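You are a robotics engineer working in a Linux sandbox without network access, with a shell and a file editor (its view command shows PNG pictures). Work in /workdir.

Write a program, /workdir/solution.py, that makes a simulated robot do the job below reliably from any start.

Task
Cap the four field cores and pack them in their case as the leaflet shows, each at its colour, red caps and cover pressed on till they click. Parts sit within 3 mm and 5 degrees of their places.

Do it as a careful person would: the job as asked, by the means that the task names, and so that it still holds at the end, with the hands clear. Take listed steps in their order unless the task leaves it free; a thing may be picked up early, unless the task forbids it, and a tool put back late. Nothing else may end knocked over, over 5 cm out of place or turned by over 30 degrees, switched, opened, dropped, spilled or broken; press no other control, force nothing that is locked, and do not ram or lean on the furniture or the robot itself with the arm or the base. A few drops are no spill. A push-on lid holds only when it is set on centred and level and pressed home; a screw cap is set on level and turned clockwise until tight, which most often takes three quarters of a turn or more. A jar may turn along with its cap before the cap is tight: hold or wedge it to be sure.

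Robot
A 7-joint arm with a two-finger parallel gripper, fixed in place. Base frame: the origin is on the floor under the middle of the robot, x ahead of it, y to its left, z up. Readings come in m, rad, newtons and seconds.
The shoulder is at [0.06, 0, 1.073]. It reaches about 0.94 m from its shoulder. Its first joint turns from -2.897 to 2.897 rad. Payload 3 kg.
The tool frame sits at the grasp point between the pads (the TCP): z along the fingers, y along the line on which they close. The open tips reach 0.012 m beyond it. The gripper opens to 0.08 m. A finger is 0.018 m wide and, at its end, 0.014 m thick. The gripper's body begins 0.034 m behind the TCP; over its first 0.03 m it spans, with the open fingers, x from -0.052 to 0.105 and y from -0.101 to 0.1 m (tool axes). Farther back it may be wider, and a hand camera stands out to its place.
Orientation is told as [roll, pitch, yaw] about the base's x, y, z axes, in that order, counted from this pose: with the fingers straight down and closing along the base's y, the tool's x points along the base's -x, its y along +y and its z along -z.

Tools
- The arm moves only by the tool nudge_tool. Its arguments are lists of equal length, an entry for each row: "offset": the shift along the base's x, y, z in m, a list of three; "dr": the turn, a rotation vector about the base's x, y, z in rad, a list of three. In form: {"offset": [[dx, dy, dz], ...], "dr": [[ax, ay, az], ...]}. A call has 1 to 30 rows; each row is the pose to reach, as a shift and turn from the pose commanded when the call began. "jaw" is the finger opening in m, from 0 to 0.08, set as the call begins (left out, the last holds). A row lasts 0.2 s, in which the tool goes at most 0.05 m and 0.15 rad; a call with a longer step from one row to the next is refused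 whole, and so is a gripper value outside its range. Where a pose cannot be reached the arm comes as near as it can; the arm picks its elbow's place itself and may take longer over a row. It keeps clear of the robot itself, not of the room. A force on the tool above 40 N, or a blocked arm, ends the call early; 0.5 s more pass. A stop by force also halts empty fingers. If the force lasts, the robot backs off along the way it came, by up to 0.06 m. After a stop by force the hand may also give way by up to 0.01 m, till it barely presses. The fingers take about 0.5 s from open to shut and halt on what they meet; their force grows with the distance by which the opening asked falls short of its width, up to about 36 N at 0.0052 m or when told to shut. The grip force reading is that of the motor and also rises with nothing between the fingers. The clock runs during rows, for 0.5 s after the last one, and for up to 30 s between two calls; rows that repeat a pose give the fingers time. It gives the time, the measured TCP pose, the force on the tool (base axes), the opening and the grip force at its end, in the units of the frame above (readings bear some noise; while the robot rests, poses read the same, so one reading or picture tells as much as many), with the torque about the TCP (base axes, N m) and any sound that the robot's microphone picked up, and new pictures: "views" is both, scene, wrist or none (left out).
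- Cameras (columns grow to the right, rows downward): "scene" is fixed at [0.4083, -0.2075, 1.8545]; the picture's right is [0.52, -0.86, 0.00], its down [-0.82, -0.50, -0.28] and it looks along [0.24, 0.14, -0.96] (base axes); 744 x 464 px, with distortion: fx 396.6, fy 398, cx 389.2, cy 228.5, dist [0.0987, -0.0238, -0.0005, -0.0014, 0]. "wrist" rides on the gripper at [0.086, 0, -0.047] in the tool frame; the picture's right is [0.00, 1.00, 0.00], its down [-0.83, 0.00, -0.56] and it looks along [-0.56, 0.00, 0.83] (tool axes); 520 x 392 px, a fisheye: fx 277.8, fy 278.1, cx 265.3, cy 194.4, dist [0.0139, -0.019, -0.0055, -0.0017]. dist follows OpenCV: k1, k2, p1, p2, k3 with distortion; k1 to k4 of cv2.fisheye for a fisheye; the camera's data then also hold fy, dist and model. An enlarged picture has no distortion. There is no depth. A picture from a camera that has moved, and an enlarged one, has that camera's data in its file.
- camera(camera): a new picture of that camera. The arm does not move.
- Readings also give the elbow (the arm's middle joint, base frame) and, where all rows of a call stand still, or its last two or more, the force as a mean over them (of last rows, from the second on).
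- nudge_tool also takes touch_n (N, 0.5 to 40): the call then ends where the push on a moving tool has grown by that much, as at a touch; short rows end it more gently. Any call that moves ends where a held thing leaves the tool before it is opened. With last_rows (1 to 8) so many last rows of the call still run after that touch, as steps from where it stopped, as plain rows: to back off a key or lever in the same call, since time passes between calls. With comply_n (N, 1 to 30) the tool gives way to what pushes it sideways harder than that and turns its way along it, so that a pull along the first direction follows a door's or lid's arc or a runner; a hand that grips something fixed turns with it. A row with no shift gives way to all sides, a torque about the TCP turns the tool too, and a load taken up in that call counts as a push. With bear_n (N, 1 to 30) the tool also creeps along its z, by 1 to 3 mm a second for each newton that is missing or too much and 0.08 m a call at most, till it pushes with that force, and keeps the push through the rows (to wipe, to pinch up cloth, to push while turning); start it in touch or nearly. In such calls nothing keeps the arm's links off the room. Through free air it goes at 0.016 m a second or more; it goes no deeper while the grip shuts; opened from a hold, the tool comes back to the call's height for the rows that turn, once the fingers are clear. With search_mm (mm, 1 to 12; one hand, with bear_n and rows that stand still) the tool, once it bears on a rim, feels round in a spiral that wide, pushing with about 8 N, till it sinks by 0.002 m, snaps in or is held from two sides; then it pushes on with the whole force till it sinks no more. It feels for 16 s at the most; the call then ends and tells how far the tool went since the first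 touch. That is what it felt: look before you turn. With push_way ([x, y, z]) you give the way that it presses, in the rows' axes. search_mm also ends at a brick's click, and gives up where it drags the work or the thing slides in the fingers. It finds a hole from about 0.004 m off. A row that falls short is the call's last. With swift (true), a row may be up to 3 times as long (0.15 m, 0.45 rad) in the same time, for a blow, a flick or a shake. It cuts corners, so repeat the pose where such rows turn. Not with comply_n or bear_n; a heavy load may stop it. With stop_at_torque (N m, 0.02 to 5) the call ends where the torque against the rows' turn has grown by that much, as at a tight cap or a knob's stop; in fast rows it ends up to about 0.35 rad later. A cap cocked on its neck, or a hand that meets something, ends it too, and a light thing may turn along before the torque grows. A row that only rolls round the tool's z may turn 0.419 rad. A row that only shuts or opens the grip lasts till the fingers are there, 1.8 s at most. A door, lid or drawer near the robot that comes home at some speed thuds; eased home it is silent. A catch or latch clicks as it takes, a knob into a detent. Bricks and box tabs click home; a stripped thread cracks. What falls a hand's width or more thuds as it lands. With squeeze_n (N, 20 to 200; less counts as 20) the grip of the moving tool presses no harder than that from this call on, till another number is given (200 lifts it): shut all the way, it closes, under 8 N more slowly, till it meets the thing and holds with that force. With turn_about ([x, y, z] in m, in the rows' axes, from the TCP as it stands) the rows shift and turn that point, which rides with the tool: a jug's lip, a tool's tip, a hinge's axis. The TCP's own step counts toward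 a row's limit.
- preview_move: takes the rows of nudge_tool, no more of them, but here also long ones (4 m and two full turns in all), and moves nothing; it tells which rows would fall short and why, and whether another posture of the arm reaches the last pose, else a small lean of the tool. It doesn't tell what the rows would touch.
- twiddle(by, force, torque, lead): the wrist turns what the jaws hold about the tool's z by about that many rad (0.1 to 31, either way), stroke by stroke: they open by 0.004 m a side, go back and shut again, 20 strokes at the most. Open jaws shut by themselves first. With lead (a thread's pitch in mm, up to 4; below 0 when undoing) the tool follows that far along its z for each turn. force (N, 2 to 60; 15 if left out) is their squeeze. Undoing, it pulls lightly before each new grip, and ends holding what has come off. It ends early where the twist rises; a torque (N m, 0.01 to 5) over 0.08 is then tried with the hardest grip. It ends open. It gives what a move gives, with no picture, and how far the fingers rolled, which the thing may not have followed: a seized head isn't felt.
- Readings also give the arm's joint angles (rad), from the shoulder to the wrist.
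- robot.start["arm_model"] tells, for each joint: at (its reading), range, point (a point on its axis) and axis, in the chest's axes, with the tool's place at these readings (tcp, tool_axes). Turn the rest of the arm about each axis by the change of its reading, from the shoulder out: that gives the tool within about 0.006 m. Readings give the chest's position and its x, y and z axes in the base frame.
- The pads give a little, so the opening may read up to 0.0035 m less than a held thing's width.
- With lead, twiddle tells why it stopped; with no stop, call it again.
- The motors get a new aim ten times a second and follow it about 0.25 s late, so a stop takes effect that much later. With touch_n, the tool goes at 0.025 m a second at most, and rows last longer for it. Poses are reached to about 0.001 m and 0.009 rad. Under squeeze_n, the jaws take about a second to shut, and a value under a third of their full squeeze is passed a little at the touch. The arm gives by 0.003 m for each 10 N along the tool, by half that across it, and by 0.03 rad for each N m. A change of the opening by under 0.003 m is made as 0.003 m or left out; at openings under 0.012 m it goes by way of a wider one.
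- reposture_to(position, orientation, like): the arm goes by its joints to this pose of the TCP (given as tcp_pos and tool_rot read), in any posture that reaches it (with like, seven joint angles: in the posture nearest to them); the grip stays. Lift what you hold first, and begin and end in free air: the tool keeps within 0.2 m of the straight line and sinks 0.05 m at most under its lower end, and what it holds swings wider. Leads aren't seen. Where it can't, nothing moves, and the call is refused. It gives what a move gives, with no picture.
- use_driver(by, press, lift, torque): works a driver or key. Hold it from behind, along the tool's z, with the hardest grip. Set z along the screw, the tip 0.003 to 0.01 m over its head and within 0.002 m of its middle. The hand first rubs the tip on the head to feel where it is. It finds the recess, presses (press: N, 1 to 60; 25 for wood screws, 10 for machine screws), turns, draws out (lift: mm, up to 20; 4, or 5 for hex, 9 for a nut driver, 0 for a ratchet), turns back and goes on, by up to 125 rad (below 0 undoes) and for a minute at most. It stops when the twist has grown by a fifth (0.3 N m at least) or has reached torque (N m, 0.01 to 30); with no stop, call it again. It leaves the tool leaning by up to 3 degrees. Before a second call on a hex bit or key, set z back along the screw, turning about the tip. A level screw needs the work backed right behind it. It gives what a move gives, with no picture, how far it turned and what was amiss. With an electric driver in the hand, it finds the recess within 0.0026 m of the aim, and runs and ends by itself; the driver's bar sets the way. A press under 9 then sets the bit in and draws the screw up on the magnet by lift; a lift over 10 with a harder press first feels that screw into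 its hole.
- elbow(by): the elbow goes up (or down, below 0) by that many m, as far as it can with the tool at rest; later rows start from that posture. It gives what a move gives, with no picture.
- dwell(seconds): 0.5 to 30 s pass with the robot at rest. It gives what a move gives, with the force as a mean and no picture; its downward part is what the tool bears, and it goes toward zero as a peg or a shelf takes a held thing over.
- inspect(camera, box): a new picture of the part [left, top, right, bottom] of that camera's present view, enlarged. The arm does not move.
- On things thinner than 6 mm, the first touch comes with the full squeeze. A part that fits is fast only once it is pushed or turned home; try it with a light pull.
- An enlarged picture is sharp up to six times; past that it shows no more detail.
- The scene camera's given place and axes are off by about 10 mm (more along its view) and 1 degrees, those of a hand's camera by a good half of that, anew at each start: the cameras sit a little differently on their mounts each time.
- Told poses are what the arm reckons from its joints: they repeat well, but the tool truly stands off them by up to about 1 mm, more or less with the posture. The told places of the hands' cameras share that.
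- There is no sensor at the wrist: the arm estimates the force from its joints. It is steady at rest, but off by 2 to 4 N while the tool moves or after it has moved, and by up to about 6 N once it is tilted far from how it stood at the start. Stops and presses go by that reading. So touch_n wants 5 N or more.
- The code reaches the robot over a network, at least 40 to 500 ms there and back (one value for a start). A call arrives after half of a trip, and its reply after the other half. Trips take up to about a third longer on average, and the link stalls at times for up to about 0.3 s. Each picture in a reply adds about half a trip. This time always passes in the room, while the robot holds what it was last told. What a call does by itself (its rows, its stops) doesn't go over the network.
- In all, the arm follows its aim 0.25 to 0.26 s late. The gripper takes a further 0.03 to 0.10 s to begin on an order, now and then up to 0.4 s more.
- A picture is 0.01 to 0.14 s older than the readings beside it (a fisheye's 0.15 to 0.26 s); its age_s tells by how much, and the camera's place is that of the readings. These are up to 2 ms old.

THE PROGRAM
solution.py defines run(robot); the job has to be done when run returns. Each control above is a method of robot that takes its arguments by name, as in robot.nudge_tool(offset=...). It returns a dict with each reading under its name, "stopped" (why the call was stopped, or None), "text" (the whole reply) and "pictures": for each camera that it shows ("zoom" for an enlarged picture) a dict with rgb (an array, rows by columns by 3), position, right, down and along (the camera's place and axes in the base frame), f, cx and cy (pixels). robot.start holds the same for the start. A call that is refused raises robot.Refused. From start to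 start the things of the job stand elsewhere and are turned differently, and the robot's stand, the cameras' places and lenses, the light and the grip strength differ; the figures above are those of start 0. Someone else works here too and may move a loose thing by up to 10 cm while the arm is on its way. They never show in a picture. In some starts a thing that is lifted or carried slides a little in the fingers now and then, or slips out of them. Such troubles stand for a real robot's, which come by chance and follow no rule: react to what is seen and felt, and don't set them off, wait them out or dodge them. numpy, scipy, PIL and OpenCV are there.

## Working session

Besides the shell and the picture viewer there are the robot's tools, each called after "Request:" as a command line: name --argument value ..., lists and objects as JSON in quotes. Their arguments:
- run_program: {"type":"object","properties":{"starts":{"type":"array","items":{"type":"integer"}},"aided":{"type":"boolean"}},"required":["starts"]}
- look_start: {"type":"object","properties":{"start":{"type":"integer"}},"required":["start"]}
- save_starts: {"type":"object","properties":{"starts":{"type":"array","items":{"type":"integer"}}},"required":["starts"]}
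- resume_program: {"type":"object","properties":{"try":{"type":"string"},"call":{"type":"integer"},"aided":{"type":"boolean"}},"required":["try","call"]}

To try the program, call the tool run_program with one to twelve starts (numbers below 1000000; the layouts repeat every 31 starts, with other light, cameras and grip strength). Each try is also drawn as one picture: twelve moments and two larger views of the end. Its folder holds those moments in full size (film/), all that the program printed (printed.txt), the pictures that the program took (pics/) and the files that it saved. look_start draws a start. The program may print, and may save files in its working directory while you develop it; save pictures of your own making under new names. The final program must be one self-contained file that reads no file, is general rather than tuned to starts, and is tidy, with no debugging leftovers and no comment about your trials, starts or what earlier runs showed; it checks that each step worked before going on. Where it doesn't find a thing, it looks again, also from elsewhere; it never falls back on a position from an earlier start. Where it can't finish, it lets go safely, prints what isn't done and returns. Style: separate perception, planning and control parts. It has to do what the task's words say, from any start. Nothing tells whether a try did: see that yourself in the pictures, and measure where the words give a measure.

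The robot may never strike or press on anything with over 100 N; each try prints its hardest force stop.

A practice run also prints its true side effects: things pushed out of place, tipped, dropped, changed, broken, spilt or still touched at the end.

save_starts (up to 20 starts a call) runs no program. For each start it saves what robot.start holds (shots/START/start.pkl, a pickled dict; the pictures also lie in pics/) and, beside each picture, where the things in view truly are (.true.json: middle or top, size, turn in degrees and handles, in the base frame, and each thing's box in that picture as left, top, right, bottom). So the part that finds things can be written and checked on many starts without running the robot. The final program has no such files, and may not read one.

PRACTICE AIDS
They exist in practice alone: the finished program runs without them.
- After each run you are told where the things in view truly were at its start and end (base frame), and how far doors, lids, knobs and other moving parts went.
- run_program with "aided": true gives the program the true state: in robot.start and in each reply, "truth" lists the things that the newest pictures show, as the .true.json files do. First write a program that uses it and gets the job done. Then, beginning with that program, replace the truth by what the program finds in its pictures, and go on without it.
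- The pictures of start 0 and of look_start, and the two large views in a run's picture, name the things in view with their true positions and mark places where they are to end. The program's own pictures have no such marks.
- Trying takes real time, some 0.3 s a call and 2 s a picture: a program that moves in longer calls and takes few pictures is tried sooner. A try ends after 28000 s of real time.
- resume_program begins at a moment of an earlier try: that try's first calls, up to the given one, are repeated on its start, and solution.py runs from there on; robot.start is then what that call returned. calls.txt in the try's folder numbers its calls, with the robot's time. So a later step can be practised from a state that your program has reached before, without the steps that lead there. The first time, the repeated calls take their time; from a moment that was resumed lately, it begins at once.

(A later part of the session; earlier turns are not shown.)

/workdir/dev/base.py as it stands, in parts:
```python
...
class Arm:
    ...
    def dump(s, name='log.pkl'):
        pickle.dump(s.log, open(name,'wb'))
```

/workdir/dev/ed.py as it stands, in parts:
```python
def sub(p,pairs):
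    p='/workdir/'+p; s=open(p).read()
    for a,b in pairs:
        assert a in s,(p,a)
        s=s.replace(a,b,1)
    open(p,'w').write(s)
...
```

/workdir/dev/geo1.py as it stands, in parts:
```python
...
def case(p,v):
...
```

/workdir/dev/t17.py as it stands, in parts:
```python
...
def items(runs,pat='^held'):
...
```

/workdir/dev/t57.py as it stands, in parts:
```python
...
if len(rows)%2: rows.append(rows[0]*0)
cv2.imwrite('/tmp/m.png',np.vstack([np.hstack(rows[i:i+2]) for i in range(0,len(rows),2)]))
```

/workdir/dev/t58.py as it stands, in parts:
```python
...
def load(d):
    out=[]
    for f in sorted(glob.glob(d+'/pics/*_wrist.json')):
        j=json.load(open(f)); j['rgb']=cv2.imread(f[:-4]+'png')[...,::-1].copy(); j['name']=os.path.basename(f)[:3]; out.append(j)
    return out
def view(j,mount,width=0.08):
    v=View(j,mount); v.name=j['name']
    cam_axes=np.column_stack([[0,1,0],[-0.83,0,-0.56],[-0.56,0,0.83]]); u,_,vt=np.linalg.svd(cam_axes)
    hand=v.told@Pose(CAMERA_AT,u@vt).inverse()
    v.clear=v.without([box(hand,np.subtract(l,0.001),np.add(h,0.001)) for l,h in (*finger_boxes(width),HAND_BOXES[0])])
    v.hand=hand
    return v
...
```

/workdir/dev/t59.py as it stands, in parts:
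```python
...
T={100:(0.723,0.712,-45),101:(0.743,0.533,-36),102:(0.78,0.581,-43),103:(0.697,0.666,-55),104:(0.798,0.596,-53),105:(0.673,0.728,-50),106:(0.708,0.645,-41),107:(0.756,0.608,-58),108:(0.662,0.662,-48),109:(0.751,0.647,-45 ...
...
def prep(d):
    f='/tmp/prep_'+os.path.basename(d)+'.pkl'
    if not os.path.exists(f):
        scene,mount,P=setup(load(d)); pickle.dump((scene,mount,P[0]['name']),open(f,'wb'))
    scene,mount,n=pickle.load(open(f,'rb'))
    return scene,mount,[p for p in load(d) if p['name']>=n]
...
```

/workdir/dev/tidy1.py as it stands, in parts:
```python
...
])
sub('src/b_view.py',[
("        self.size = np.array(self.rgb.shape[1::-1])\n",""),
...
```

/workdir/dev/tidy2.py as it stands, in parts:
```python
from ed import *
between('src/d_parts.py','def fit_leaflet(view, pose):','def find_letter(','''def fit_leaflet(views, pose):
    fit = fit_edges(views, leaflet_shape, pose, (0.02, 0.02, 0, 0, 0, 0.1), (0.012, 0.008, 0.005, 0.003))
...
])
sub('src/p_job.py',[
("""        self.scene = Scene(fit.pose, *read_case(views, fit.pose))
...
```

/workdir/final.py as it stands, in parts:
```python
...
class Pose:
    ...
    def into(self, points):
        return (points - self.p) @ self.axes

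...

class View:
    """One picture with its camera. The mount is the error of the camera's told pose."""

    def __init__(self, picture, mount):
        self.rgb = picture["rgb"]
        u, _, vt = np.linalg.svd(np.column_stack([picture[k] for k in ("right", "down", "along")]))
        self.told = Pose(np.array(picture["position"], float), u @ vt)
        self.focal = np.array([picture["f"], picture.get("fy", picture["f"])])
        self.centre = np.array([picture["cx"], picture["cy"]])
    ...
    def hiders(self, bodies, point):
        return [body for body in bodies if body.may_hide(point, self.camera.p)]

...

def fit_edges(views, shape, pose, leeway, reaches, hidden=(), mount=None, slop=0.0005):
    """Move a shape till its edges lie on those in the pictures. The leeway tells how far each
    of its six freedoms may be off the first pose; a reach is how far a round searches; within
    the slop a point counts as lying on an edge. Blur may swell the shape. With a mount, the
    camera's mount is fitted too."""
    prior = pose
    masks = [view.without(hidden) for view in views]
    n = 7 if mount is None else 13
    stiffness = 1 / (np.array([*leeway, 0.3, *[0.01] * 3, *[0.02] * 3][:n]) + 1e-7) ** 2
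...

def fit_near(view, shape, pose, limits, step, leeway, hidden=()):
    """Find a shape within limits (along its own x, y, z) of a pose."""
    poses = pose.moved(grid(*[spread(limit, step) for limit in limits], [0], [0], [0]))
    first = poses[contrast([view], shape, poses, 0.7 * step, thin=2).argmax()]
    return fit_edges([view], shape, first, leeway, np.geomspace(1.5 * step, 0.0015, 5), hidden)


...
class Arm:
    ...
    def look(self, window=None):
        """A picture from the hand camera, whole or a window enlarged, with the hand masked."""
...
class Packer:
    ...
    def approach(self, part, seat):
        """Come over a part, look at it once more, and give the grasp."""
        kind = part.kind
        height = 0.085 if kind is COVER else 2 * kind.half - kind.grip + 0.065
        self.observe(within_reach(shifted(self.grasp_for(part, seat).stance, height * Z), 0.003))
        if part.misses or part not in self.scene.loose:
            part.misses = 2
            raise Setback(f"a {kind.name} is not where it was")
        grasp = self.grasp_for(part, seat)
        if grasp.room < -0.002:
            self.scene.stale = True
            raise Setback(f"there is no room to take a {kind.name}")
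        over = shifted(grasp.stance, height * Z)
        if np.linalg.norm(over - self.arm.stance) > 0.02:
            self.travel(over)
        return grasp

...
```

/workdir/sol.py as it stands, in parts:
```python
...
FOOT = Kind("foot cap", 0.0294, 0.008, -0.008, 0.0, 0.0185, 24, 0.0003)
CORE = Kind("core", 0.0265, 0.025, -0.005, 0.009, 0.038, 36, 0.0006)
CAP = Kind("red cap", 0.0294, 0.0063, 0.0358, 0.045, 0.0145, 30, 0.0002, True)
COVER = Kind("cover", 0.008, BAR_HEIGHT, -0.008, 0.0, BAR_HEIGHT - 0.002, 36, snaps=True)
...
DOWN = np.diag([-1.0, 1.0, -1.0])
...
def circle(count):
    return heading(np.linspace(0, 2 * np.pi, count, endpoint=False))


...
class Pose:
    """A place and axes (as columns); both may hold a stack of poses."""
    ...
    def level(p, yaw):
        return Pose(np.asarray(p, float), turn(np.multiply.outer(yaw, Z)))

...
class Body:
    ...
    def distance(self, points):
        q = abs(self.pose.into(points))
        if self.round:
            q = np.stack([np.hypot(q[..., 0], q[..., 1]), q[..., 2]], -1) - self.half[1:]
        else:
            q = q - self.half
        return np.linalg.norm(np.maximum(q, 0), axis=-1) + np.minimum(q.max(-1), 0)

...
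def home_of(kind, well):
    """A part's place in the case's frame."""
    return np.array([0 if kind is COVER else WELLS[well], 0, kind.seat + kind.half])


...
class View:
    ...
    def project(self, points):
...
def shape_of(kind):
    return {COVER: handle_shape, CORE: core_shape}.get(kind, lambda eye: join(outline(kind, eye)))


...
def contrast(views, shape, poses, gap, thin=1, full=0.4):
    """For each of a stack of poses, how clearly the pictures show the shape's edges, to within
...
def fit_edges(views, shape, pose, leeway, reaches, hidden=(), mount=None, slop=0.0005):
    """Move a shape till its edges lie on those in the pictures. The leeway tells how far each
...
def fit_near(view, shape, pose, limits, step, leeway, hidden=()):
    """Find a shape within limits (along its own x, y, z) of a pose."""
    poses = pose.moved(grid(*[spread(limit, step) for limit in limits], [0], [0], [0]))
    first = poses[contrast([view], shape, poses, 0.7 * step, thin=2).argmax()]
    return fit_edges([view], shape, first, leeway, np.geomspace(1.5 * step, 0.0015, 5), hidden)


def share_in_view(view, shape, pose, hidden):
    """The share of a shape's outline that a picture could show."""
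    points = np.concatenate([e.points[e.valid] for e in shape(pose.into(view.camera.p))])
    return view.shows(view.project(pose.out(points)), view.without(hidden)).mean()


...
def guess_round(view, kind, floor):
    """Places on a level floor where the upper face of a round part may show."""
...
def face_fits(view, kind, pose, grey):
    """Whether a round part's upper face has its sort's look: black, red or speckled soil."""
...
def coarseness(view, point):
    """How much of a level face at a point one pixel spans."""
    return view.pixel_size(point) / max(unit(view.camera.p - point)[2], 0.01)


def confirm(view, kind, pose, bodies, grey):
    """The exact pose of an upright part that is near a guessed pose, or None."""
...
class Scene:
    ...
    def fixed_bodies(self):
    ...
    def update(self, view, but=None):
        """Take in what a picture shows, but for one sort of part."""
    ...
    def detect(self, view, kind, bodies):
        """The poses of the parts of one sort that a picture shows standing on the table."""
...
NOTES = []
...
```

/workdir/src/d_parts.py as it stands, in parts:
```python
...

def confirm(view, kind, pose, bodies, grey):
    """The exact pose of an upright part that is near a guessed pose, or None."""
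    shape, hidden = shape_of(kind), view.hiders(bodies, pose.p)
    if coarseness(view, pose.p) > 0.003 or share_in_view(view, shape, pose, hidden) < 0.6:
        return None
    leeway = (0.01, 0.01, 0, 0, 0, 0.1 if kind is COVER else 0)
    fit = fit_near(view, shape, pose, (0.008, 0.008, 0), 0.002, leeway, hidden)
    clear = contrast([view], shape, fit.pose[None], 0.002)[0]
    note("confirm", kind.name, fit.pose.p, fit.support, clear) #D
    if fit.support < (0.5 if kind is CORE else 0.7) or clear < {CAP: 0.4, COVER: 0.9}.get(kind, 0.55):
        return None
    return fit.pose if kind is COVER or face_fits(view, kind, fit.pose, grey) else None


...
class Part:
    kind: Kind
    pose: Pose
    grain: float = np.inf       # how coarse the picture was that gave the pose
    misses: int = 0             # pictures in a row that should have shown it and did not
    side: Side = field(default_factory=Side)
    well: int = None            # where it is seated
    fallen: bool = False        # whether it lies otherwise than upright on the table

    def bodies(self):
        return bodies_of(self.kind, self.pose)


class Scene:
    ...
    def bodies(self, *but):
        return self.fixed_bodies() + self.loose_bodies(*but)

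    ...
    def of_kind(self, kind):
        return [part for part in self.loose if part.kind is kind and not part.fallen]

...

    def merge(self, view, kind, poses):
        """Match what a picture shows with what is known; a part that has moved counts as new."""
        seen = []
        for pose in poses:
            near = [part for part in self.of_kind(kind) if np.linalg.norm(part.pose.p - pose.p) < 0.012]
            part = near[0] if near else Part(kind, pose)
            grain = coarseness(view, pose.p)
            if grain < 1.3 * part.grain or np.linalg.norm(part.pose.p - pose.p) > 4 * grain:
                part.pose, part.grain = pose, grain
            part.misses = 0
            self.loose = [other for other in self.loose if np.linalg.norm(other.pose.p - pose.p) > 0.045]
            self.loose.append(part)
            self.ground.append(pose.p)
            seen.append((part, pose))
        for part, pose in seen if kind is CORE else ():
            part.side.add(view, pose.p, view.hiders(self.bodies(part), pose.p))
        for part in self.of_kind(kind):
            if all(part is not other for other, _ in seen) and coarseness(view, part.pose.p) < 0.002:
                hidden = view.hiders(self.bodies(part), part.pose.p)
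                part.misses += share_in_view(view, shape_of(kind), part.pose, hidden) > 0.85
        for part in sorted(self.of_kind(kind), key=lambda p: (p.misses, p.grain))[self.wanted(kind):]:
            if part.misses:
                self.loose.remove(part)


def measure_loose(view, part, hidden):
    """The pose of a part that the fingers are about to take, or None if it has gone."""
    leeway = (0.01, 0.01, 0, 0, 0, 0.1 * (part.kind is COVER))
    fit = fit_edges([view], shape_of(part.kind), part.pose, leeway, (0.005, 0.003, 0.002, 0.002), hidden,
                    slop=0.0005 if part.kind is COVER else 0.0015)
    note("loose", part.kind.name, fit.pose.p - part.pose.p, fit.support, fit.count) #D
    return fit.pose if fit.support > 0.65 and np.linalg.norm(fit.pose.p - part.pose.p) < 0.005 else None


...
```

Request:
run_program --starts '[5001,5004,5007,5010,5013,5016,5019,5022,5025,5028]' --aided false

```text
start 5001: the program ran to its end; ended at 696 s after 368 calls; force stops 0; side effects: none; picture: runs/041_start5001/film.png
truly, at the start (base frame, m): foot cap middle [0.275, 0.558, 0.748], turned -57.0 degrees; field core middle [0.164, 0.482, 0.765], turned -143.0 degrees; foot cap middle [0.136, 0.573, 0.748], turned -69.0 degrees; field core middle [0.427, 0.218, 0.765], turned 174.0 degrees; foot cap middle [0.381, 0.678, 0.748], turned -75.0 degrees; field core middle [0.615, 0.112, 0.765], turned 132.0 degrees; foot cap middle [0.339, 0.794, 0.748], turned 138.0 degrees; field core middle [0.294, 0.384, 0.765], turned 146.0 degrees; top cap middle [0.543, 0.178, 0.746], turned 28.0 degrees; top cap middle [0.707, 0.23, 0.746], turned 133.0 degrees; top cap middle [0.61, 0.253, 0.746], turned 66.0 degrees; top cap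 middle [0.687, 0.063, 0.746], turned 13.0 degrees; case cover middle [0.551, 0.517, 0.786], turned -48.0 degrees; core case middle [0.438, 0.409, 0.752], turned -45.0 degrees
truly, at the end (base frame, m): foot cap middle [0.47, 0.388, 0.764], turned -51.0 degrees; field core middle [0.362, 0.495, 0.784], turned -45.0 degrees; field core middle [0.416, 0.441, 0.784], turned -45.0 degrees; foot cap middle [0.416, 0.441, 0.764], turned 46.0 degrees; field core middle [0.47, 0.388, 0.784], turned -46.0 degrees; foot cap middle [0.362, 0.495, 0.764], turned 176.0 degrees; top cap middle [0.523, 0.334, 0.806], turned 118.0 degrees; top cap middle [0.362, 0.495, 0.806], turned 133.0 degrees; top cap middle [0.47, 0.388, 0.806], turned 65.0 degrees; top cap middle [0.416, 0.441, 0.806], turned 13.0 degrees; case cover middle [0.442, 0.414, 0.803], turned -45.0 degrees; core case middle [0.438, 0.41, 0.752], turned -45.0 degrees; leaflet middle [0.697, 0.666, 0.873], turned -55.0 degrees
Trying again: a foot cap has moved.
The case is packed.

start 5004: the program ran to its end; ended at 605 s after 339 calls; force stops 0; side effects: none; picture: runs/041_start5004/film.png
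truly, at the start (base frame, m): foot cap middle [0.281, 0.528, 0.748], turned -56.0 degrees; field core middle [0.149, 0.519, 0.765], turned 67.0 degrees; foot cap middle [0.189, 0.615, 0.748], turned -22.0 degrees; field core middle [0.507, 0.177, 0.765], turned -176.0 degrees; foot cap middle [0.429, 0.648, 0.748], turned -45.0 degrees; field core middle [0.584, 0.087, 0.765], turned -104.0 degrees; foot cap middle [0.365, 0.73, 0.748], turned -81.0 degrees; field core middle [0.288, 0.392, 0.765], turned 163.0 degrees; top cap middle [0.641, 0.177, 0.746], turned 45.0 degrees; top cap middle [0.74, 0.031, 0.746], turned 70.0 degrees; top cap middle [0.717, 0.254, 0.746], turned 162.0 degrees; top cap middle [0.873, 0.258, 0.746], turned -177.0 degrees; case cover middle [0.597, 0.466, 0.786], turned -48.0 degrees; core case middle [0.473, 0.374, 0.752], turned -45.0 degrees
truly, at the end (base frame, m): foot cap middle [0.558, 0.298, 0.764], turned -138.0 degrees; field core middle [0.397, 0.458, 0.784], turned -45.0 degrees; foot cap middle [0.505, 0.351, 0.764], turned 0.0 degrees; field core middle [0.451, 0.405, 0.784], turned -45.0 degrees; foot cap middle [0.451, 0.405, 0.764], turned 105.0 degrees; field core middle [0.505, 0.351, 0.784], turned -46.0 degrees; foot cap middle [0.397, 0.458, 0.764], turned -81.0 degrees; field core middle [0.558, 0.298, 0.784], turned -44.0 degrees; top cap middle [0.558, 0.298, 0.806], turned 113.0 degrees; top cap middle [0.505, 0.351, 0.806], turned 77.0 degrees; top cap middle [0.451, 0.405, 0.806], turned 162.0 degrees; top cap middle [0.397, 0.458, 0.806], turned 124.0 degrees; case cover middle [0.478, 0.378, 0.803], turned -45.0 degrees; core case middle [0.473, 0.374, 0.752], turned -45.0 degrees; leaflet middle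 [0.708, 0.644, 0.873], turned -41.0 degrees
The case is packed.

start 5007: the program ran to its end; ended at 676 s after 375 calls; force stops 0; side effects: none; picture: runs/041_start5007/film.png
truly, at the start (base frame, m): foot cap middle [0.348, 0.615, 0.748], turned -48.0 degrees; field core middle [0.144, 0.562, 0.765], turned -46.0 degrees; foot cap middle [0.22, 0.623, 0.748], turned 120.0 degrees; field core middle [0.484, 0.228, 0.765], turned 172.0 degrees; foot cap middle [0.417, 0.674, 0.748], turned 127.0 degrees; field core middle [0.674, 0.032, 0.765], turned 118.0 degrees; foot cap middle [0.369, 0.78, 0.748], turned 59.0 degrees; field core middle [0.364, 0.389, 0.765], turned -102.0 degrees; top cap middle [0.655, 0.244, 0.746], turned -69.0 degrees; top cap middle [0.782, 0.12, 0.746], turned 103.0 degrees; top cap middle [0.804, 0.36, 0.746], turned 84.0 degrees; top cap middle [0.722, 0.187, 0.746], turned -53.0 degrees; case cover middle [0.622, 0.518, 0.786], turned -47.0 degrees; core case middle [0.508, 0.409, 0.752], turned -45.0 degrees
truly, at the end (base frame, m): foot cap middle [0.541, 0.387, 0.764], turned -86.0 degrees; field core middle [0.433, 0.495, 0.784], turned -45.0 degrees; foot cap middle [0.594, 0.333, 0.764], turned 38.0 degrees; field core middle [0.487, 0.442, 0.784], turned -47.0 degrees; foot cap middle [0.487, 0.441, 0.764], turned 157.0 degrees; field core middle [0.541, 0.387, 0.784], turned -46.0 degrees; foot cap middle [0.433, 0.495, 0.764], turned 127.0 degrees; field core middle [0.595, 0.334, 0.784], turned -45.0 degrees; top cap middle [0.595, 0.334, 0.806], turned -47.0 degrees; top cap middle [0.487, 0.442, 0.806], turned 103.0 degrees; top cap middle [0.433, 0.495, 0.806], turned 50.0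 degrees; top cap middle [0.541, 0.387, 0.806], turned -46.0 degrees; case cover middle [0.513, 0.414, 0.803], turned -45.0 degrees; core case middle [0.509, 0.41, 0.752], turned -45.0 degrees; leaflet middle [0.75, 0.647, 0.873], turned -44.0 degrees
Trying again: a core has moved.
The case is packed.

start 5010: the program ran to its end; ended at 581 s after 324 calls; force stops 0; side effects: none; picture: runs/041_start5010/film.png
truly, at the start (base frame, m): foot cap middle [0.51, 0.271, 0.748], turned -50.0 degrees; field core middle [0.405, 0.284, 0.765], turned -124.0 degrees; foot cap middle [0.516, 0.393, 0.748], turned 75.0 degrees; field core middle [0.435, -0.146, 0.765], turned -55.0 degrees; foot cap middle [0.61, 0.292, 0.748], turned -160.0 degrees; field core middle [0.446, -0.241, 0.765], turned -149.0 degrees; foot cap middle [0.719, 0.414, 0.748], turned 153.0 degrees; field core middle [0.436, 0.17, 0.765], turned -107.0 degrees; top cap middle [0.547, -0.189, 0.746], turned -4.0 degrees; top cap middle [0.481, -0.337, 0.746], turned 8.0 degrees; top cap middle [0.682, -0.225, 0.746], turned -5.0 degrees; top cap middle [0.666, -0.377, 0.746], turned 142.0 degrees; case cover middle [0.689, 0.049, 0.786], turned -90.0 degrees; core case middle [0.549, 0.03, 0.752], turned -90.0 degrees
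truly, at the end (base frame, m): foot cap middle [0.556, -0.084, 0.764], turned -102.0 degrees; field core middle [0.556, 0.144, 0.784], turned -90.0 degrees; foot cap middle [0.555, -0.008, 0.764], turned 75.0 degrees; field core middle [0.555, 0.067, 0.784], turned -90.0 degrees; foot cap middle [0.555, 0.068, 0.764], turned -153.0 degrees; field core middle [0.556, -0.008, 0.784], turned -90.0 degrees; foot cap middle [0.555, 0.144, 0.764], turned 153.0 degrees; field core middle [0.556, -0.084, 0.784], turned -90.0 degrees; top cap middle [0.556, -0.084, 0.806], turned 26.0 degrees; top cap middle [0.556, -0.008, 0.806], turned 8.0 degrees; top cap middle [0.555, 0.067, 0.806], turned -5.0 degrees; top cap middle [0.556, 0.144, 0.806], turned 134.0 degrees; case cover middle [0.555, 0.03, 0.803], turned -90.0 degrees; core case middle [0.549, 0.03, 0.752], turned -90.0 degrees; leaflet middle [0.869, 0.038, 0.873], turned -84.0 degrees
Trying again: a foot cap is not where it was.
The case is packed.

start 5013: the program ran to its end; ended at 558 s after 333 calls; force stops 0; side effects: none; picture: runs/041_start5013/film.png
truly, at the start (base frame, m): foot cap middle [0.367, 0.442, 0.748], turned -62.0 degrees; field core middle [0.255, 0.487, 0.765], turned -17.0 degrees; foot cap middle [0.326, 0.545, 0.748], turned -27.0 degrees; field core middle [0.488, 0.181, 0.765], turned -115.0 degrees; foot cap middle [0.43, 0.594, 0.748], turned 130.0 degrees; field core middle [0.65, 0.023, 0.765], turned 107.0 degrees; foot cap middle [0.397, 0.72, 0.748], turned -172.0 degrees; field core middle [0.315, 0.36, 0.765], turned -43.0 degrees; top cap middle [0.734, 0.086, 0.746], turned -99.0 degrees; top cap middle [0.799, -0.08, 0.746], turned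 124.0 degrees; top cap middle [0.8, 0.175, 0.746], turned 103.0 degrees; top cap middle [0.88, 0.053, 0.746], turned 47.0 degrees; case cover middle [0.641, 0.418, 0.786], turned -47.0 degrees; core case middle [0.544, 0.303, 0.752], turned -45.0 degrees
truly, at the end (base frame, m): foot cap middle [0.63, 0.228, 0.764], turned -32.0 degrees; field core middle [0.468, 0.389, 0.784], turned -46.0 degrees; foot cap middle [0.575, 0.282, 0.764], turned -65.0 degrees; field core middle [0.522, 0.335, 0.784], turned -45.0 degrees; foot cap middle [0.522, 0.335, 0.764], turned 160.0 degrees; field core middle [0.576, 0.282, 0.784], turned -46.0 degrees; foot cap middle [0.468, 0.389, 0.764], turned -172.0 degrees; top cap middle [0.63, 0.228, 0.806], turned -98.0 degrees; top cap middle [0.576, 0.282, 0.806], turned 123.0 degrees; top cap middle [0.522, 0.335, 0.806], turned 102.0 degrees; top cap middle [0.468, 0.389, 0.806], turned 14.0 degrees; case cover middle [0.548, 0.308, 0.803], turned -45.0 degrees; core case middle [0.544, 0.303, 0.752], turned -45.0 degrees; leaflet middle [0.846, 0.501, 0.873], turned -38.0 degrees
Trying again: a red cap is not where it was.
The case is packed.

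start 5016: the program ran to its end; ended at 655 s after 380 calls; force stops 0; side effects: none; picture: runs/041_start5016/film.png
truly, at the start (base frame, m): foot cap middle [0.296, 0.443, 0.748], turned 132.0 degrees; field core middle [0.146, 0.403, 0.765], turned 78.0 degrees; foot cap middle [0.168, 0.551, 0.748], turned -150.0 degrees; field core middle [0.539, -0.016, 0.765], turned 53.0 degrees; foot cap middle [0.381, 0.536, 0.748], turned 21.0 degrees; field core middle [0.591, -0.072, 0.765], turned -52.0 degrees; foot cap middle [0.367, 0.667, 0.748], turned 150.0 degrees; field core middle [0.228, 0.307, 0.765], turned 86.0 degrees; top cap middle [0.567, 0.077, 0.746], turned 41.0 degrees; top cap middle [0.676, -0.107, 0.746], turned 37.0 degrees; top cap middle [0.768, 0.219, 0.746], turned 29.0 degrees; top cap middle [0.732, 0.109, 0.746], turned 25.0 degrees; case cover middle [0.583, 0.344, 0.786], turned -48.0 degrees; core case middle [0.438, 0.268, 0.752], turned -45.0 degrees; leaflet middle [0.679, 0.539, 0.873], turned -47.0 degrees
truly, at the end (base frame, m): foot cap middle [0.522, 0.192, 0.764], turned 109.0 degrees; field core middle [0.362, 0.353, 0.784], turned -45.0 degrees; foot cap middle [0.47, 0.245, 0.764], turned -149.0 degrees; field core middle [0.415, 0.299, 0.784], turned -45.0 degrees; foot cap middle [0.415, 0.299, 0.764], turned 59.0 degrees; field core middle [0.47, 0.245, 0.784], turned -46.0 degrees; foot cap middle [0.361, 0.353, 0.764], turned 143.0 degrees; top cap middle [0.522, 0.192, 0.806], turned 86.0 degrees; top cap middle [0.47, 0.245, 0.806], turned 34.0 degrees; top cap middle [0.362, 0.353, 0.806], turned -1.0 degrees; top cap middle [0.415, 0.299, 0.806], turned 26.0 degrees; case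 cover middle [0.442, 0.272, 0.803], turned -45.0 degrees; core case middle [0.438, 0.268, 0.752], turned -45.0 degrees; leaflet middle [0.679, 0.539, 0.873], turned -47.0 degrees
Trying again: a foot cap slipped out of the fingers.
Trying again: a red cap slipped out of the fingers.
The case is packed.

start 5019: the program ran to its end; ended at 779 s after 382 calls; force stops 0; side effects: none; picture: runs/041_start5019/film.png
truly, at the start (base frame, m): foot cap middle [0.274, 0.424, 0.748], turned -67.0 degrees; field core middle [0.159, 0.397, 0.765], turned 24.0 degrees; foot cap middle [0.148, 0.545, 0.748], turned 28.0 degrees; field core middle [0.474, 0.12, 0.765], turned -122.0 degrees; foot cap middle [0.344, 0.508, 0.748], turned 151.0 degrees; field core middle [0.607, -0.003, 0.765], turned -122.0 degrees; foot cap middle [0.274, 0.621, 0.748], turned -160.0 degrees; field core middle [0.296, 0.284, 0.765], turned -136.0 degrees; top cap middle [0.643, 0.151, 0.746], turned 44.0 degrees; top cap middle [0.68, 0.076, 0.746], turned 45.0 degrees; top cap middle [0.704, 0.245, 0.746], turned -134.0 degrees; top cap middle [0.814, 0.198, 0.746], turned 107.0 degrees; case cover middle [0.572, 0.41, 0.786], turned -47.0 degrees; core case middle [0.473, 0.303, 0.752], turned -45.0 degrees; leaflet middle [0.634, 0.632, 0.873], turned -45.0 degrees
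truly, at the end (base frame, m): foot cap middle [0.558, 0.227, 0.764], turned -90.0 degrees; field core middle [0.398, 0.389, 0.784], turned -45.0 degrees; foot cap middle [0.505, 0.281, 0.764], turned 28.0 degrees; field core middle [0.449, 0.335, 0.784], turned -44.0 degrees; foot cap middle [0.45, 0.335, 0.764], turned 150.0 degrees; field core middle [0.506, 0.281, 0.784], turned -44.0 degrees; foot cap middle [0.397, 0.389, 0.764], turned -154.0 degrees; field core middle [0.558, 0.227, 0.784], turned -45.0 degrees; top cap middle [0.558, 0.227, 0.806], turned 81.0 degrees; top cap middle [0.506, 0.281, 0.806], turned 37.0 degrees; top cap middle [0.449, 0.335, 0.806], turned -134.0 degrees; top cap middle [0.398, 0.389, 0.806], turned 107.0 degrees; case cover middle [0.478, 0.308, 0.803], turned -45.0 degrees; core case middle [0.473, 0.303, 0.752], turned -45.0 degrees; leaflet middle [0.634, 0.632, 0.873], turned -45.0 degrees
Trying again: a foot cap slipped out of the fingers.
Trying again: a core slipped out of the fingers.
The case is packed.

start 5022: the program ran to its end; ended at 1069 s after 428 calls; force stops 0; side effects: none; picture: runs/041_start5022/film.png
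truly, at the start (base frame, m): foot cap middle [0.636, 0.27, 0.748], turned 54.0 degrees; field core middle [0.493, 0.338, 0.765], turned 28.0 degrees; foot cap middle [0.591, 0.377, 0.748], turned 29.0 degrees; field core middle [0.535, -0.21, 0.765], turned -133.0 degrees; foot cap middle [0.791, 0.239, 0.748], turned -110.0 degrees; field core middle [0.498, -0.364, 0.765], turned -119.0 degrees; foot cap middle [0.876, 0.332, 0.748], turned -29.0 degrees; field core middle [0.536, 0.227, 0.765], turned 66.0 degrees; top cap middle [0.633, -0.245, 0.746], turned 30.0 degrees; top cap middle [0.647, -0.424, 0.746], turned -52.0 degrees; top cap middle [0.813, -0.242, 0.746], turned -81.0 degrees; top cap middle [0.79, -0.386, 0.746], turned 70.0 degrees; case cover middle [0.779, 0.001, 0.786], turned -91.0 degrees; core case middle [0.649, -0.02, 0.752], turned -90.0 degrees
truly, at the end (base frame, m): foot cap middle [0.655, -0.135, 0.764], turned -29.0 degrees; field core middle [0.493, 0.338, 0.765], turned 28.0 degrees; foot cap middle [0.655, -0.058, 0.764], turned 51.0 degrees; field core middle [0.535, -0.21, 0.765], turned -133.0 degrees; foot cap middle [0.655, 0.018, 0.764], turned 48.0 degrees; field core middle [0.498, -0.364, 0.765], turned -119.0 degrees; foot cap middle [0.876, 0.332, 0.748], turned -29.0 degrees; field core middle [0.536, 0.227, 0.765], turned 66.0 degrees; top cap middle [0.633, -0.245, 0.746], turned 30.0 degrees; top cap middle [0.647, -0.424, 0.746], turned -52.0 degrees; top cap middle [0.813, -0.242, 0.746], turned -81.0 degrees; top cap middle [0.79, -0.386, 0.746], turned 70.0 degrees; case cover middle [0.779, 0.001, 0.786], turned -91.0 degrees
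Trying again: a foot cap is not where it was.
Trying again: no fitting foot cap is to be seen.
Trying again: a foot cap is not where it was.
Trying again: no fitting foot cap is to be seen.
Trying again: a foot cap is not where it was.
Trying again: no fitting foot cap is to be seen.
Trying again: a foot cap is not where it was.
Trying again: no fitting foot cap is to be seen.
Stopped: a foot cap is astray. Not done: foot cap 1, core 4, core 3, core 2, core 1, label check, red cap 4, red cap 3, red cap 2, red cap 1, last label check, case check, cover.

start 5025: the program ran to its end; ended at 636 s after 353 calls; force stops 0; side effects: none; picture: runs/041_start5025/film.png
truly, at the start (base frame, m): foot cap middle [0.302, 0.607, 0.748], turned 146.0 degrees; field core middle [0.141, 0.57, 0.765], turned -161.0 degrees; foot cap middle [0.095, 0.676, 0.748], turned -32.0 degrees; field core middle [0.465, 0.284, 0.765], turned 162.0 degrees; foot cap middle [0.435, 0.726, 0.748], turned 149.0 degrees; field core middle [0.609, 0.119, 0.765], turned -103.0 degrees; foot cap middle [0.275, 0.718, 0.748], turned -2.0 degrees; field core middle [0.284, 0.449, 0.765], turned -149.0 degrees; top cap middle [0.635, 0.289, 0.746], turned 47.0 degrees; top cap middle [0.729, 0.189, 0.746], turned -142.0 degrees; top cap middle [0.75, 0.318, 0.746], turned 24.0 degrees; top cap middle [0.853, 0.356, 0.746], turned 10.0 degrees; case cover middle [0.606, 0.516, 0.786], turned -42.0 degrees; core case middle [0.473, 0.445, 0.752], turned -45.0 degrees
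truly, at the end (base frame, m): foot cap middle [0.558, 0.369, 0.764], turned 93.0 degrees; field core middle [0.396, 0.53, 0.784], turned -46.0 degrees; foot cap middle [0.504, 0.423, 0.764], turned -49.0 degrees; field core middle [0.452, 0.476, 0.784], turned -46.0 degrees; foot cap middle [0.396, 0.53, 0.764], turned -159.0 degrees; field core middle [0.504, 0.423, 0.784], turned -46.0 degrees; foot cap middle [0.452, 0.476, 0.764], turned -2.0 degrees; top cap middle [0.558, 0.369, 0.806], turned 77.0 degrees; top cap middle [0.504, 0.423, 0.806], turned -143.0 degrees; top cap middle [0.452, 0.476, 0.806], turned 24.0 degrees; top cap middle [0.396, 0.53, 0.806], turned -96.0 degrees; case cover middle [0.478, 0.449, 0.803], turned -45.0 degrees; core case middle [0.473, 0.445, 0.752], turned -45.0 degrees; leaflet middle [0.696, 0.732, 0.873], turned -52.0 degrees
The case is packed.

start 5028: the program ran to its end; ended at 662 s after 364 calls; force stops 0; side effects: none; picture: runs/041_start5028/film.png
truly, at the start (base frame, m): foot cap middle [0.279, 0.664, 0.748], turned -30.0 degrees; field core middle [0.112, 0.651, 0.765], turned 43.0 degrees; foot cap middle [0.198, 0.705, 0.748], turned 44.0 degrees; field core middle [0.537, 0.214, 0.765], turned -18.0 degrees; foot cap middle [0.433, 0.712, 0.748], turned -4.0 degrees; field core middle [0.639, 0.143, 0.765], turned 139.0 degrees; foot cap middle [0.26, 0.8, 0.748], turned 40.0 degrees; field core middle [0.198, 0.561, 0.765], turned 44.0 degrees; top cap middle [0.622, 0.264, 0.746], turned 52.0 degrees; top cap middle [0.735, 0.081, 0.746], turned 142.0 degrees; top cap middle [0.732, 0.28, 0.746], turned -177.0 degrees; top cap middle [0.878, 0.318, 0.746], turned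 -139.0 degrees; case cover middle [0.597, 0.525, 0.786], turned -50.0 degrees; core case middle [0.473, 0.445, 0.752], turned -45.0 degrees
truly, at the end (base frame, m): foot cap middle [0.559, 0.369, 0.764], turned -98.0 degrees; field core middle [0.396, 0.531, 0.784], turned -45.0 degrees; foot cap middle [0.504, 0.423, 0.764], turned -24.0 degrees; field core middle [0.451, 0.476, 0.784], turned -45.0 degrees; foot cap middle [0.451, 0.476, 0.764], turned 138.0 degrees; field core middle [0.505, 0.423, 0.784], turned -46.0 degrees; foot cap middle [0.396, 0.53, 0.764], turned 93.0 degrees; field core middle [0.559, 0.369, 0.784], turned -45.0 degrees; top cap middle [0.559, 0.369, 0.806], turned 97.0 degrees; top cap middle [0.505, 0.423, 0.806], turned 142.0 degrees; top cap middle [0.451, 0.476, 0.806], turned -177.0 degrees; top cap middle [0.396, 0.531, 0.806], turned 154.0 degrees; case cover middle [0.478, 0.449, 0.803], turned -45.0 degrees; core case middle [0.473, 0.445, 0.752], turned -45.0 degrees; leaflet middle [0.736, 0.705, 0.873], turned -37.0 degrees
The case is packed.
```

```bash
cd /workdir/dev && cat > t62.py <<'EOF'
from t59 import *
d='../runs/041_start5022'
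scene,mount,P=prep(d)
pose=Pose(np.array([0.876,0.332,scene.table+0.008]))
ims=[]
for p in P[:60]:
    v=view(p,mount)
    if coarseness(v,pose.p)<0.0012 and share_in_view(v,shape_of(FOOT),pose,())>0.6:
        sol.NOTES.clear(); r=confirm(v,FOOT,pose,scene.fixed_bodies(),scene.grey)
        g=[np.linalg.norm(x.p-pose.p) for x in guess_round(v,FOOT,scene.table)]
        print(p['name'],np.round(v.hand.p,3),'guess %.3f'%min(g),bool(r),[n.replace('  ',' ') for n in sol.NOTES])
        if not r and min(g)>0.005 or not r or min(g)>0.01:
            im=p['rgb'][...,::-1].copy(); u=v.project(pose.p); cv2.circle(im,tuple(int(x) for x in u),2,(0,255,0),-1); cv2.putText(im,p['name'],(60,30),0,0.7,(255,0,255),2); ims.append(im)
cv2.imwrite('/tmp/m.png',np.hstack(ims[:2]))
EOF
python t62.py | cut -c1-220
```

```text
084 [0.789 0.237 0.821] guess 0.003 True ['confirm foot cap [0.8753 0.3317 0.7463] 0.9231 0.9911', 'face foot cap [0.8753 0.3317 0.7463] 0.0893 0.0485']
110 [0.874 0.331 0.819] guess 0.003 False ['confirm foot cap [0.8744 0.3325 0.7463] 0.68 0.7918']
227 [0.784 0.335 0.881] guess 0.003 True ['confirm foot cap [0.8747 0.3315 0.7463] 0.9886 0.9722', 'face foot cap [0.8747 0.3315 0.7463] 0.0389 0.0549']
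230 [0.82  0.259 0.881] guess 0.003 True ['confirm foot cap [0.875 0.3317 0.7463] 1. 1.', 'face foot cap [0.875 0.3317 0.7463] 0.055 0.1512']
233 [0.873 0.331 0.819] guess 0.005 False ['confirm foot cap [0.8755 0.3325 0.7463] 0.3684 0.7611']
```

View /tmp/m.png

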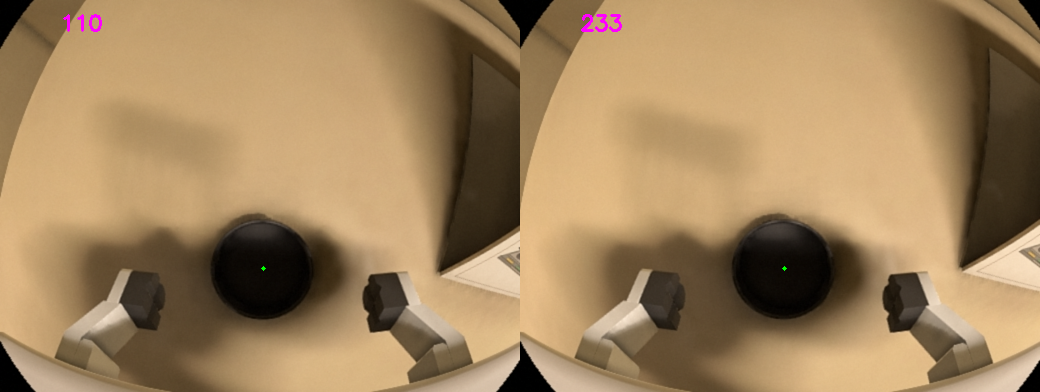

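```bash
cd /workdir/dev && cat > t63.py <<'EOF'
from t59 import *
def one(d):
    try: scene,mount,P=prep(d)
    except Exception as e: return []
    out=[]
    for p in P[9:]:
        v=view(p,mount); h=v.hand.p
        for kind in (FOOT,CORE,CAP,COVER):
            z=scene.table+kind.grip+(0.085 if kind is COVER else 2*kind.half-kind.grip+0.065)
            if abs(h[2]-z)>0.004: continue
            pose=Pose.level([*h[:2],scene.table+kind.half],(v.hand@Pose(np.zeros(3),DOWN)).yaw)
            if min(b.distance(pose.p) for b in scene.fixed_bodies())<0.015: continue
            if kind is not COVER:
                g=[x for x in guess_round(v,kind,scene.table) if np.linalg.norm(x.p-pose.p)<0.015]
                if not g: continue
                pose=g[0]
            shape=shape_of(kind); lee=(0.01,0.01,0,0,0,0.1*(kind is COVER))
            f=fit_near(v,shape,pose,(0.008,0.008,0),0.002,lee)
            f2=fit_edges([v],shape,f.pose,lee,(0.002,0.002),slop=0.0015)
            c=contrast([v],shape,f.pose[None],0.002)[0]
            face=kind is COVER or face_fits(v,kind,f.pose,scene.grey)
            out.append((kind.name,os.path.basename(d),p['name'],round(float(f.support),2),round(float(f2.support),2),round(float(c),2),bool(face)))
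    return out
if __name__=='__main__':
    D=sorted(glob.glob('../runs/03[679]_start1*')+glob.glob('../runs/041_*'))
    with Pool(2) as p: R=sum(p.map(one,D),[])
    pickle.dump(R,open('/tmp/t63.pkl','wb'))
EOF
time OMP_NUM_THREADS=1 OPENBLAS_NUM_THREADS=1 python t63.py; python - <<'EOF'
import pickle,numpy as np,glob,re
R=pickle.load(open('/tmp/t63.pkl','rb'))
for k in ('foot cap','core','red cap','cover'):
    r=[x for x in R if x[0]==k and x[6]]; a=np.array([x[3:6] for x in r])
    print(k,len(r),'noface',sum(1 for x in R if x[0]==k and not x[6]),'pct1,5,50',np.percentile(a,[1,5,50],axis=0).round(2).T.tolist())
    print('  ',[x[1][9:]+':'+x[2]+str(x[3:6]) for x in sorted(r,key=lambda x:x[3])[:5]])
S={}
for f in glob.glob('/workdir/runs/0[34][0-9]_*/notes.txt'):
    for l in open(f):
        m=re.match(r'loose (.*?) \[.*\] ([\d.]+) (\d+)',l)
        if m: S.setdefault(m[1],[]).append(float(m[2]))
for k,v in S.items(): print('loose',k,len(v),np.round(sorted(v)[:10],2))
EOF
```

```text
foot cap 207 noface 180 pct1,5,50 [[0.58, 0.88, 0.99], [0.87, 0.97, 1.0], [0.75, 0.95, 1.0]]
   ['5022:331(0.27, 0.88, 0.73)', '5022:423(0.45, 0.82, 0.69)', '5022:233(0.57, 0.8, 0.82)', '5022:110(0.67, 0.92, 0.79)', '119:111(0.77, 0.92, 0.97)']
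core 176 noface 0 pct1,5,50 [[0.64, 0.7, 0.8], [0.85, 0.89, 0.96], [0.76, 0.79, 0.89]]
   ['117:195(0.58, 0.95, 0.86)', '101:171(0.63, 0.87, 0.9)', '100:153(0.65, 0.98, 0.9)', '111:181(0.65, 0.9, 0.87)', '109:151(0.68, 0.83, 0.88)']
red cap 201 noface 0 pct1,5,50 [[0.85, 0.92, 1.0], [1.0, 1.0, 1.0], [0.9, 0.97, 1.0]]
   ['128:296(0.78, 1.0, 0.99)', '128:320(0.78, 1.0, 0.97)', '128:249(0.85, 1.0, 1.0)', '118:311(0.86, 1.0, 1.0)', '110:240(0.87, 1.0, 1.0)']
cover 62 noface 0 pct1,5,50 [[0.51, 0.85, 0.93], [0.61, 1.0, 1.0], [0.63, 1.0, 1.0]]
   ['155:379(0.0, 0.0, 0.04)', '100:390(0.84, 1.0, 1.0)', '111:378(0.84, 1.0, 1.0)', '109:402(0.85, 1.0, 1.0)', '135:398(0.85, 1.0, 1.0)']
loose foot cap 93 [0.   0.18 0.24 0.8  0.94 0.94 0.95 0.97 0.98 0.98]
loose core 86 [0.12 0.13 0.84 0.85 0.86 0.86 0.87 0.88 0.88 0.88]
loose red cap 99 [0.99 1.   1.   1.   1.   1.   1.   1.   1.   1.  ]
loose cover 27 [0.86 0.88 0.91 0.92 0.93 0.94 0.94 0.94 0.95 0.95]
real	1m27.337s
user	2m35.143s
sys	0m6.753s
```

```bash
cd /workdir/dev && cat > tidy3.py <<'EOF'
from ed import *
sub('src/d_parts.py',[
("def confirm(view, kind, pose, bodies, grey):","def confirm(view, kind, pose, bodies, grey, slop=SLOP):"),
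("    fit = fit_near(view, shape, pose, (0.008, 0.008, 0), 0.002, leeway, hidden)\n","    fit = fit_near(view, shape, pose, (0.008, 0.008, 0), 0.002, leeway, hidden, slop)\n"),
("""        for part in self.of_kind(kind):
            if all(part is not other for other, _ in seen) and coarseness(view, part.pose.p) < 0.002:
                hidden = view.hiders(self.bodies(part), part.pose.p)
                part.misses += share_in_view(view, shape_of(kind), part.pose, hidden) > 0.85
""","""        for part in self.of_kind(kind):
            if all(part is not other for other, _ in seen) and self.has_gone(view, part):
                part.misses += 1
"""),
("""    def merge(self, view, kind, poses):""","""    def has_gone(self, view, part):
        \"\"\"Whether a picture shows a part's place well, but not the part, even allowing for shadows.\"\"\"
        hidden = view.hiders(self.bodies(part), part.pose.p)
        return (coarseness(view, part.pose.p) < 0.002
                and share_in_view(view, shape_of(part.kind), part.pose, hidden) > 0.85
                and not confirm(view, part.kind, part.pose, hidden, self.grey, SHADED_SLOP))

    def merge(self, view, kind, poses):"""),
("slop=0.0005 if part.kind is COVER else 0.0015)","slop=SLOP if part.kind is COVER else SHADED_SLOP)"),
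("""    side: Side = field(default_factory=Side)
""","""    doubted: bool = False       # whether it once did not show from right above
    side: Side = field(default_factory=Side)
"""),
])
sub('src/b_view.py',[
("mount=None, slop=0.0005):","mount=None, slop=SLOP):"),
("def fit_near(view, shape, pose, limits, step, leeway, hidden=()):","def fit_near(view, shape, pose, limits, step, leeway, hidden=(), slop=SLOP):"),
("""    return fit_edges([view], shape, first, leeway, np.geomspace(1.5 * step, 0.0015, 5), hidden)
""","""    return fit_edges([view], shape, first, leeway, np.geomspace(1.5 * step, 0.0015, 5), hidden, slop=slop)
""".replace("    return fit_edges([view], shape, first, leeway, np.geomspace(1.5 * step, 0.0015, 5), hidden, slop=slop)","    reaches = np.geomspace(1.5 * step, 0.0015, 5)\n    return fit_edges([view], shape, first, leeway, reaches, hidden, slop=slop)")),
("""class View:""","""SLOP, SHADED_SLOP = 0.0005, 0.0015     # how far an edge may show off its place, and so in a shadow


class View:"""),
])
sub('src/p_job.py',[
("""        \"\"\"Come over a part, look at it once more, and give the grasp.\"\"\"
""","""        \"\"\"Come over a part, look at it once more, and give the grasp. A part that did not show
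        from here before, and has since been found in the same place, is left to the closer look.\"\"\"
"""),
("""        if part.misses or part not in self.scene.loose:
            part.misses = 2
""","""        if (part.misses and not part.doubted) or part not in self.scene.loose:
            part.misses, part.doubted = 2, True
"""),
])
EOF
python tidy3.py && cd .. && ./build.sh && python dev/lint.py; awk 'length>105' final.py; cd dev; cat > t64.py <<'EOF'
from t59 import *
scene,mount,P=prep('../runs/041_start5022')
pose=Pose(np.array([0.875,0.332,scene.table+0.008])); part=Part(FOOT,pose)
print(scene.case.into(pose.p))
ims=[]
for p in P:
    if p['name'] in ('110','233','331','423'): print(p['name'],'gone',scene.has_gone(view(p,mount),part))
for p in P[:3]+[p for p in P if p['name']>'110'][:9]:
    v=view(p,mount); sol.NOTES.clear(); r=confirm(v,FOOT,pose,scene.fixed_bodies(),scene.grey)
    print(p['name'],np.round(v.hand.p,2),'px',v.project(pose.p).round(),'coarse %.4f'%coarseness(v,pose.p),'share %.2f %.2f'%(share_in_view(v,shape_of(FOOT),pose,()),share_in_view(v,shape_of(FOOT),pose,v.hiders(scene.fixed_bodies(),pose.p))),bool(r),[n[-13:] for n in sol.NOTES])
EOF
python t64.py
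```

```text
unused def run
[-0.35268703  0.22122425 -0.016     ]
110 gone False
233 gone False
331 gone False
423 gone False
006 [ 0.72 -0.02  1.1 ] px [444. 231.] coarse 0.0030 share 1.00 1.00 True ['0.7463] 1. 1.', ' 0.047 0.0256']
008 [0.62 0.33 1.1 ] px [244. 279.] coarse 0.0024 share 1.00 1.00 True ['0.7463] 1. 1.', '0.0419 0.0442']
011 [ 0.62 -0.37  1.1 ] px [545. 205.] coarse 0.0063 share 0.00 0.00 False []
115 [0.55 0.29 1.1 ] px [152. 270.] coarse 0.0028 share 0.53 0.53 False []
117 [ 0.64 -0.06  1.1 ] px [333. 340.] coarse 0.0039 share 0.00 0.00 False []
120 [ 0.54 -0.41  1.1 ] px [424. 372.] coarse 0.0080 share 0.00 0.00 False []
122 [0.69 0.36 1.1 ] px [304. 249.] coarse 0.0021 share 1.00 1.00 True ['0.7463] 1. 1.', '0.0396 0.0401']
125 [0.76 0.02 1.1 ] px [447.  87.] coarse 0.0024 share 1.00 1.00 True ['0.7463] 1. 1.', '0.0426 0.0312']
127 [ 0.68 -0.32  1.1 ] px [512.  -4.] coarse 0.0050 share 0.00 0.00 False []
129 [0.63 0.32 1.1 ] px [246. 276.] coarse 0.0024 share 1.00 1.00 True ['0.7463] 1. 1.', '0.0451 0.0375']
132 [ 0.72 -0.02  1.1 ] px [446. 227.] coarse 0.0030 share 1.00 1.00 True ['63] 1. 0.9996', '0.0462 0.0239']
134 [ 0.62 -0.37  1.1 ] px [545. 203.] coarse 0.0064 share 0.00 0.00 False []
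```

```bash
cd /workdir/dev && cat > t65.py <<'EOF'
from t59 import *
scene,mount,P=prep('../runs/041_start5022')
pose=Pose(np.array([0.875,0.332,scene.table+0.008]))
print(scene.leaflet.p,scene.leaflet.yaw,[round(float(b.distance(pose.p)),3) for b in scene.fixed_bodies()])
for p in P[:9]: scene.update(view(p,mount))
print([(x.kind.name,x.pose.p[:2].round(3).tolist(),x.misses) for x in scene.loose if x.kind in (FOOT,COVER)])
for p in P:
    if p['name'] not in ('006','008','122','125','129','132'): continue
    v=view(p,mount); g=guess_round(v,FOOT,scene.table); d=[np.linalg.norm(x.p-pose.p) for x in g]
    print(p['name'],len(g),np.argmin(d),round(min(d),3),[x.p[:2].round(3).tolist() for x in scene.detect(v,FOOT,scene.fixed_bodies())])
    if p['name']=='122': im=p['rgb'][...,::-1].copy(); [cv2.circle(im,tuple(int(u) for u in v.project(x.p)),3,(0,255,0),-1) for x in g]; cv2.imwrite('/tmp/m.png',im)
EOF
python t65.py; sed -n 100,135p ../runs/041_start5022/calls.txt | awk '{printf "%s:%s ",$1,$4}'
```

```text
[ 0.91495649 -0.00129031  0.73831204] -1.5501181840652114 [0.25, 0.265, 0.129]
[('foot cap', [0.875, 0.33], 0), ('foot cap', [0.79, 0.238], 0), ('foot cap', [0.59, 0.375], 0), ('cover', [0.777, 0.0], 0), ('foot cap', [0.635, 0.27], 0)]
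006 30 1 0.003 [[0.79, 0.238], [0.875, 0.331], [0.59, 0.375], [0.635, 0.269]]
008 30 0 0.005 [[0.875, 0.33], [0.79, 0.238], [0.59, 0.375], [0.634, 0.269]]
122 19 0 0.003 [[0.875, 0.331]]
125 28 0 0.003 [[0.875, 0.33]]
129 30 0 0.003 [[0.875, 0.331]]
132 30 0 0.002 [[0.875, 0.332]]
100:nudge_tool 101:camera 102:nudge_tool 103:camera 104:nudge_tool 105:camera 106:nudge_tool 107:camera 108:nudge_tool 109:camera 110:nudge_tool 111:elbow 112:reposture_to 113:camera 114:nudge_tool 115:camera 116:nudge_tool 117:elbow 118:reposture_to 119:camera 120:nudge_tool 121:camera 122:nudge_tool 123:camera 124:nudge_tool 125:camera 126:nudge_tool 127:elbow 128:reposture_to 129:camera 130:nudge_tool 131:camera 132:nudge_tool 133:camera 134:nudge_tool 135:camera 
```

```bash
cd /workdir/dev && cat > t66.py <<'EOF'
from t59 import *
scene,mount,P=prep('../runs/041_start5022')
c=np.array([0.875,0.332])
def show(n): print(n,[(x.kind.name,x.pose.p[:2].round(3).tolist(),x.misses) for x in scene.loose if np.linalg.norm(x.pose.p[:2]-c)<0.07],[len(scene.of_kind(k)) for k in (FOOT,CORE,CAP,COVER)],[n for n in sol.NOTES if n.startswith(('confirm core [0.8','face core [0.8'))])
for p in P[:9]: scene.update(view(p,mount))
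scene.loose=[x for x in scene.loose if x.kind is not FOOT or np.linalg.norm(x.pose.p[:2]-c)<0.02]
scene.seated=[Part(FOOT,Pose(home_of(FOOT,w)),well=w) for w in (1,2,3)]
for p in P:
    if '108'<p['name']<'133':
        sol.NOTES.clear(); scene.update(view(p,mount)); show(p['name'])
EOF
python t66.py | cut -c1-250
```

```text
110 [('core', [0.881, 0.338], 0)] [0, 5, 4, 1] ['confirm core [0.8809 0.3383 0.7633] 0.5515 0.8308', 'face core [0.8809 0.3383 0.7633] 0.1392 0.048', 'confirm core [0.8396 0.4125 0.7633] 0. 0.1754']
115 [('core', [0.881, 0.338], 0)] [0, 5, 4, 1] ['confirm core [0.8337 0.317  0.7633] 0.4286 0.5243']
117 [('core', [0.881, 0.338], 0)] [0, 5, 4, 1] []
120 [('core', [0.881, 0.338], 0)] [0, 5, 4, 1] []
122 [('core', [0.881, 0.338], 0)] [0, 5, 4, 1] ['confirm core [0.8554 0.3359 0.7633] 0.439 0.4399', 'confirm core [0.8213 0.5811 0.7633] 0.2012 0.1615', 'confirm core [0.8692 0.5814 0.7633] 0.1037 0.1441']
125 [('core', [0.881, 0.338], 0)] [0, 5, 4, 1] ['confirm core [0.8622 0.3098 0.7633] 0.4146 0.5245']
127 [('core', [0.881, 0.338], 0)] [0, 5, 4, 1] []
129 [('core', [0.881, 0.338], 0)] [0, 5, 4, 1] ['confirm core [0.8503 0.3294 0.7633] 0.4207 0.4542']
132 [('core', [0.881, 0.338], 0)] [0, 5, 4, 1] ['confirm core [0.8577 0.3035 0.7633] 0.4146 0.4915']
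```

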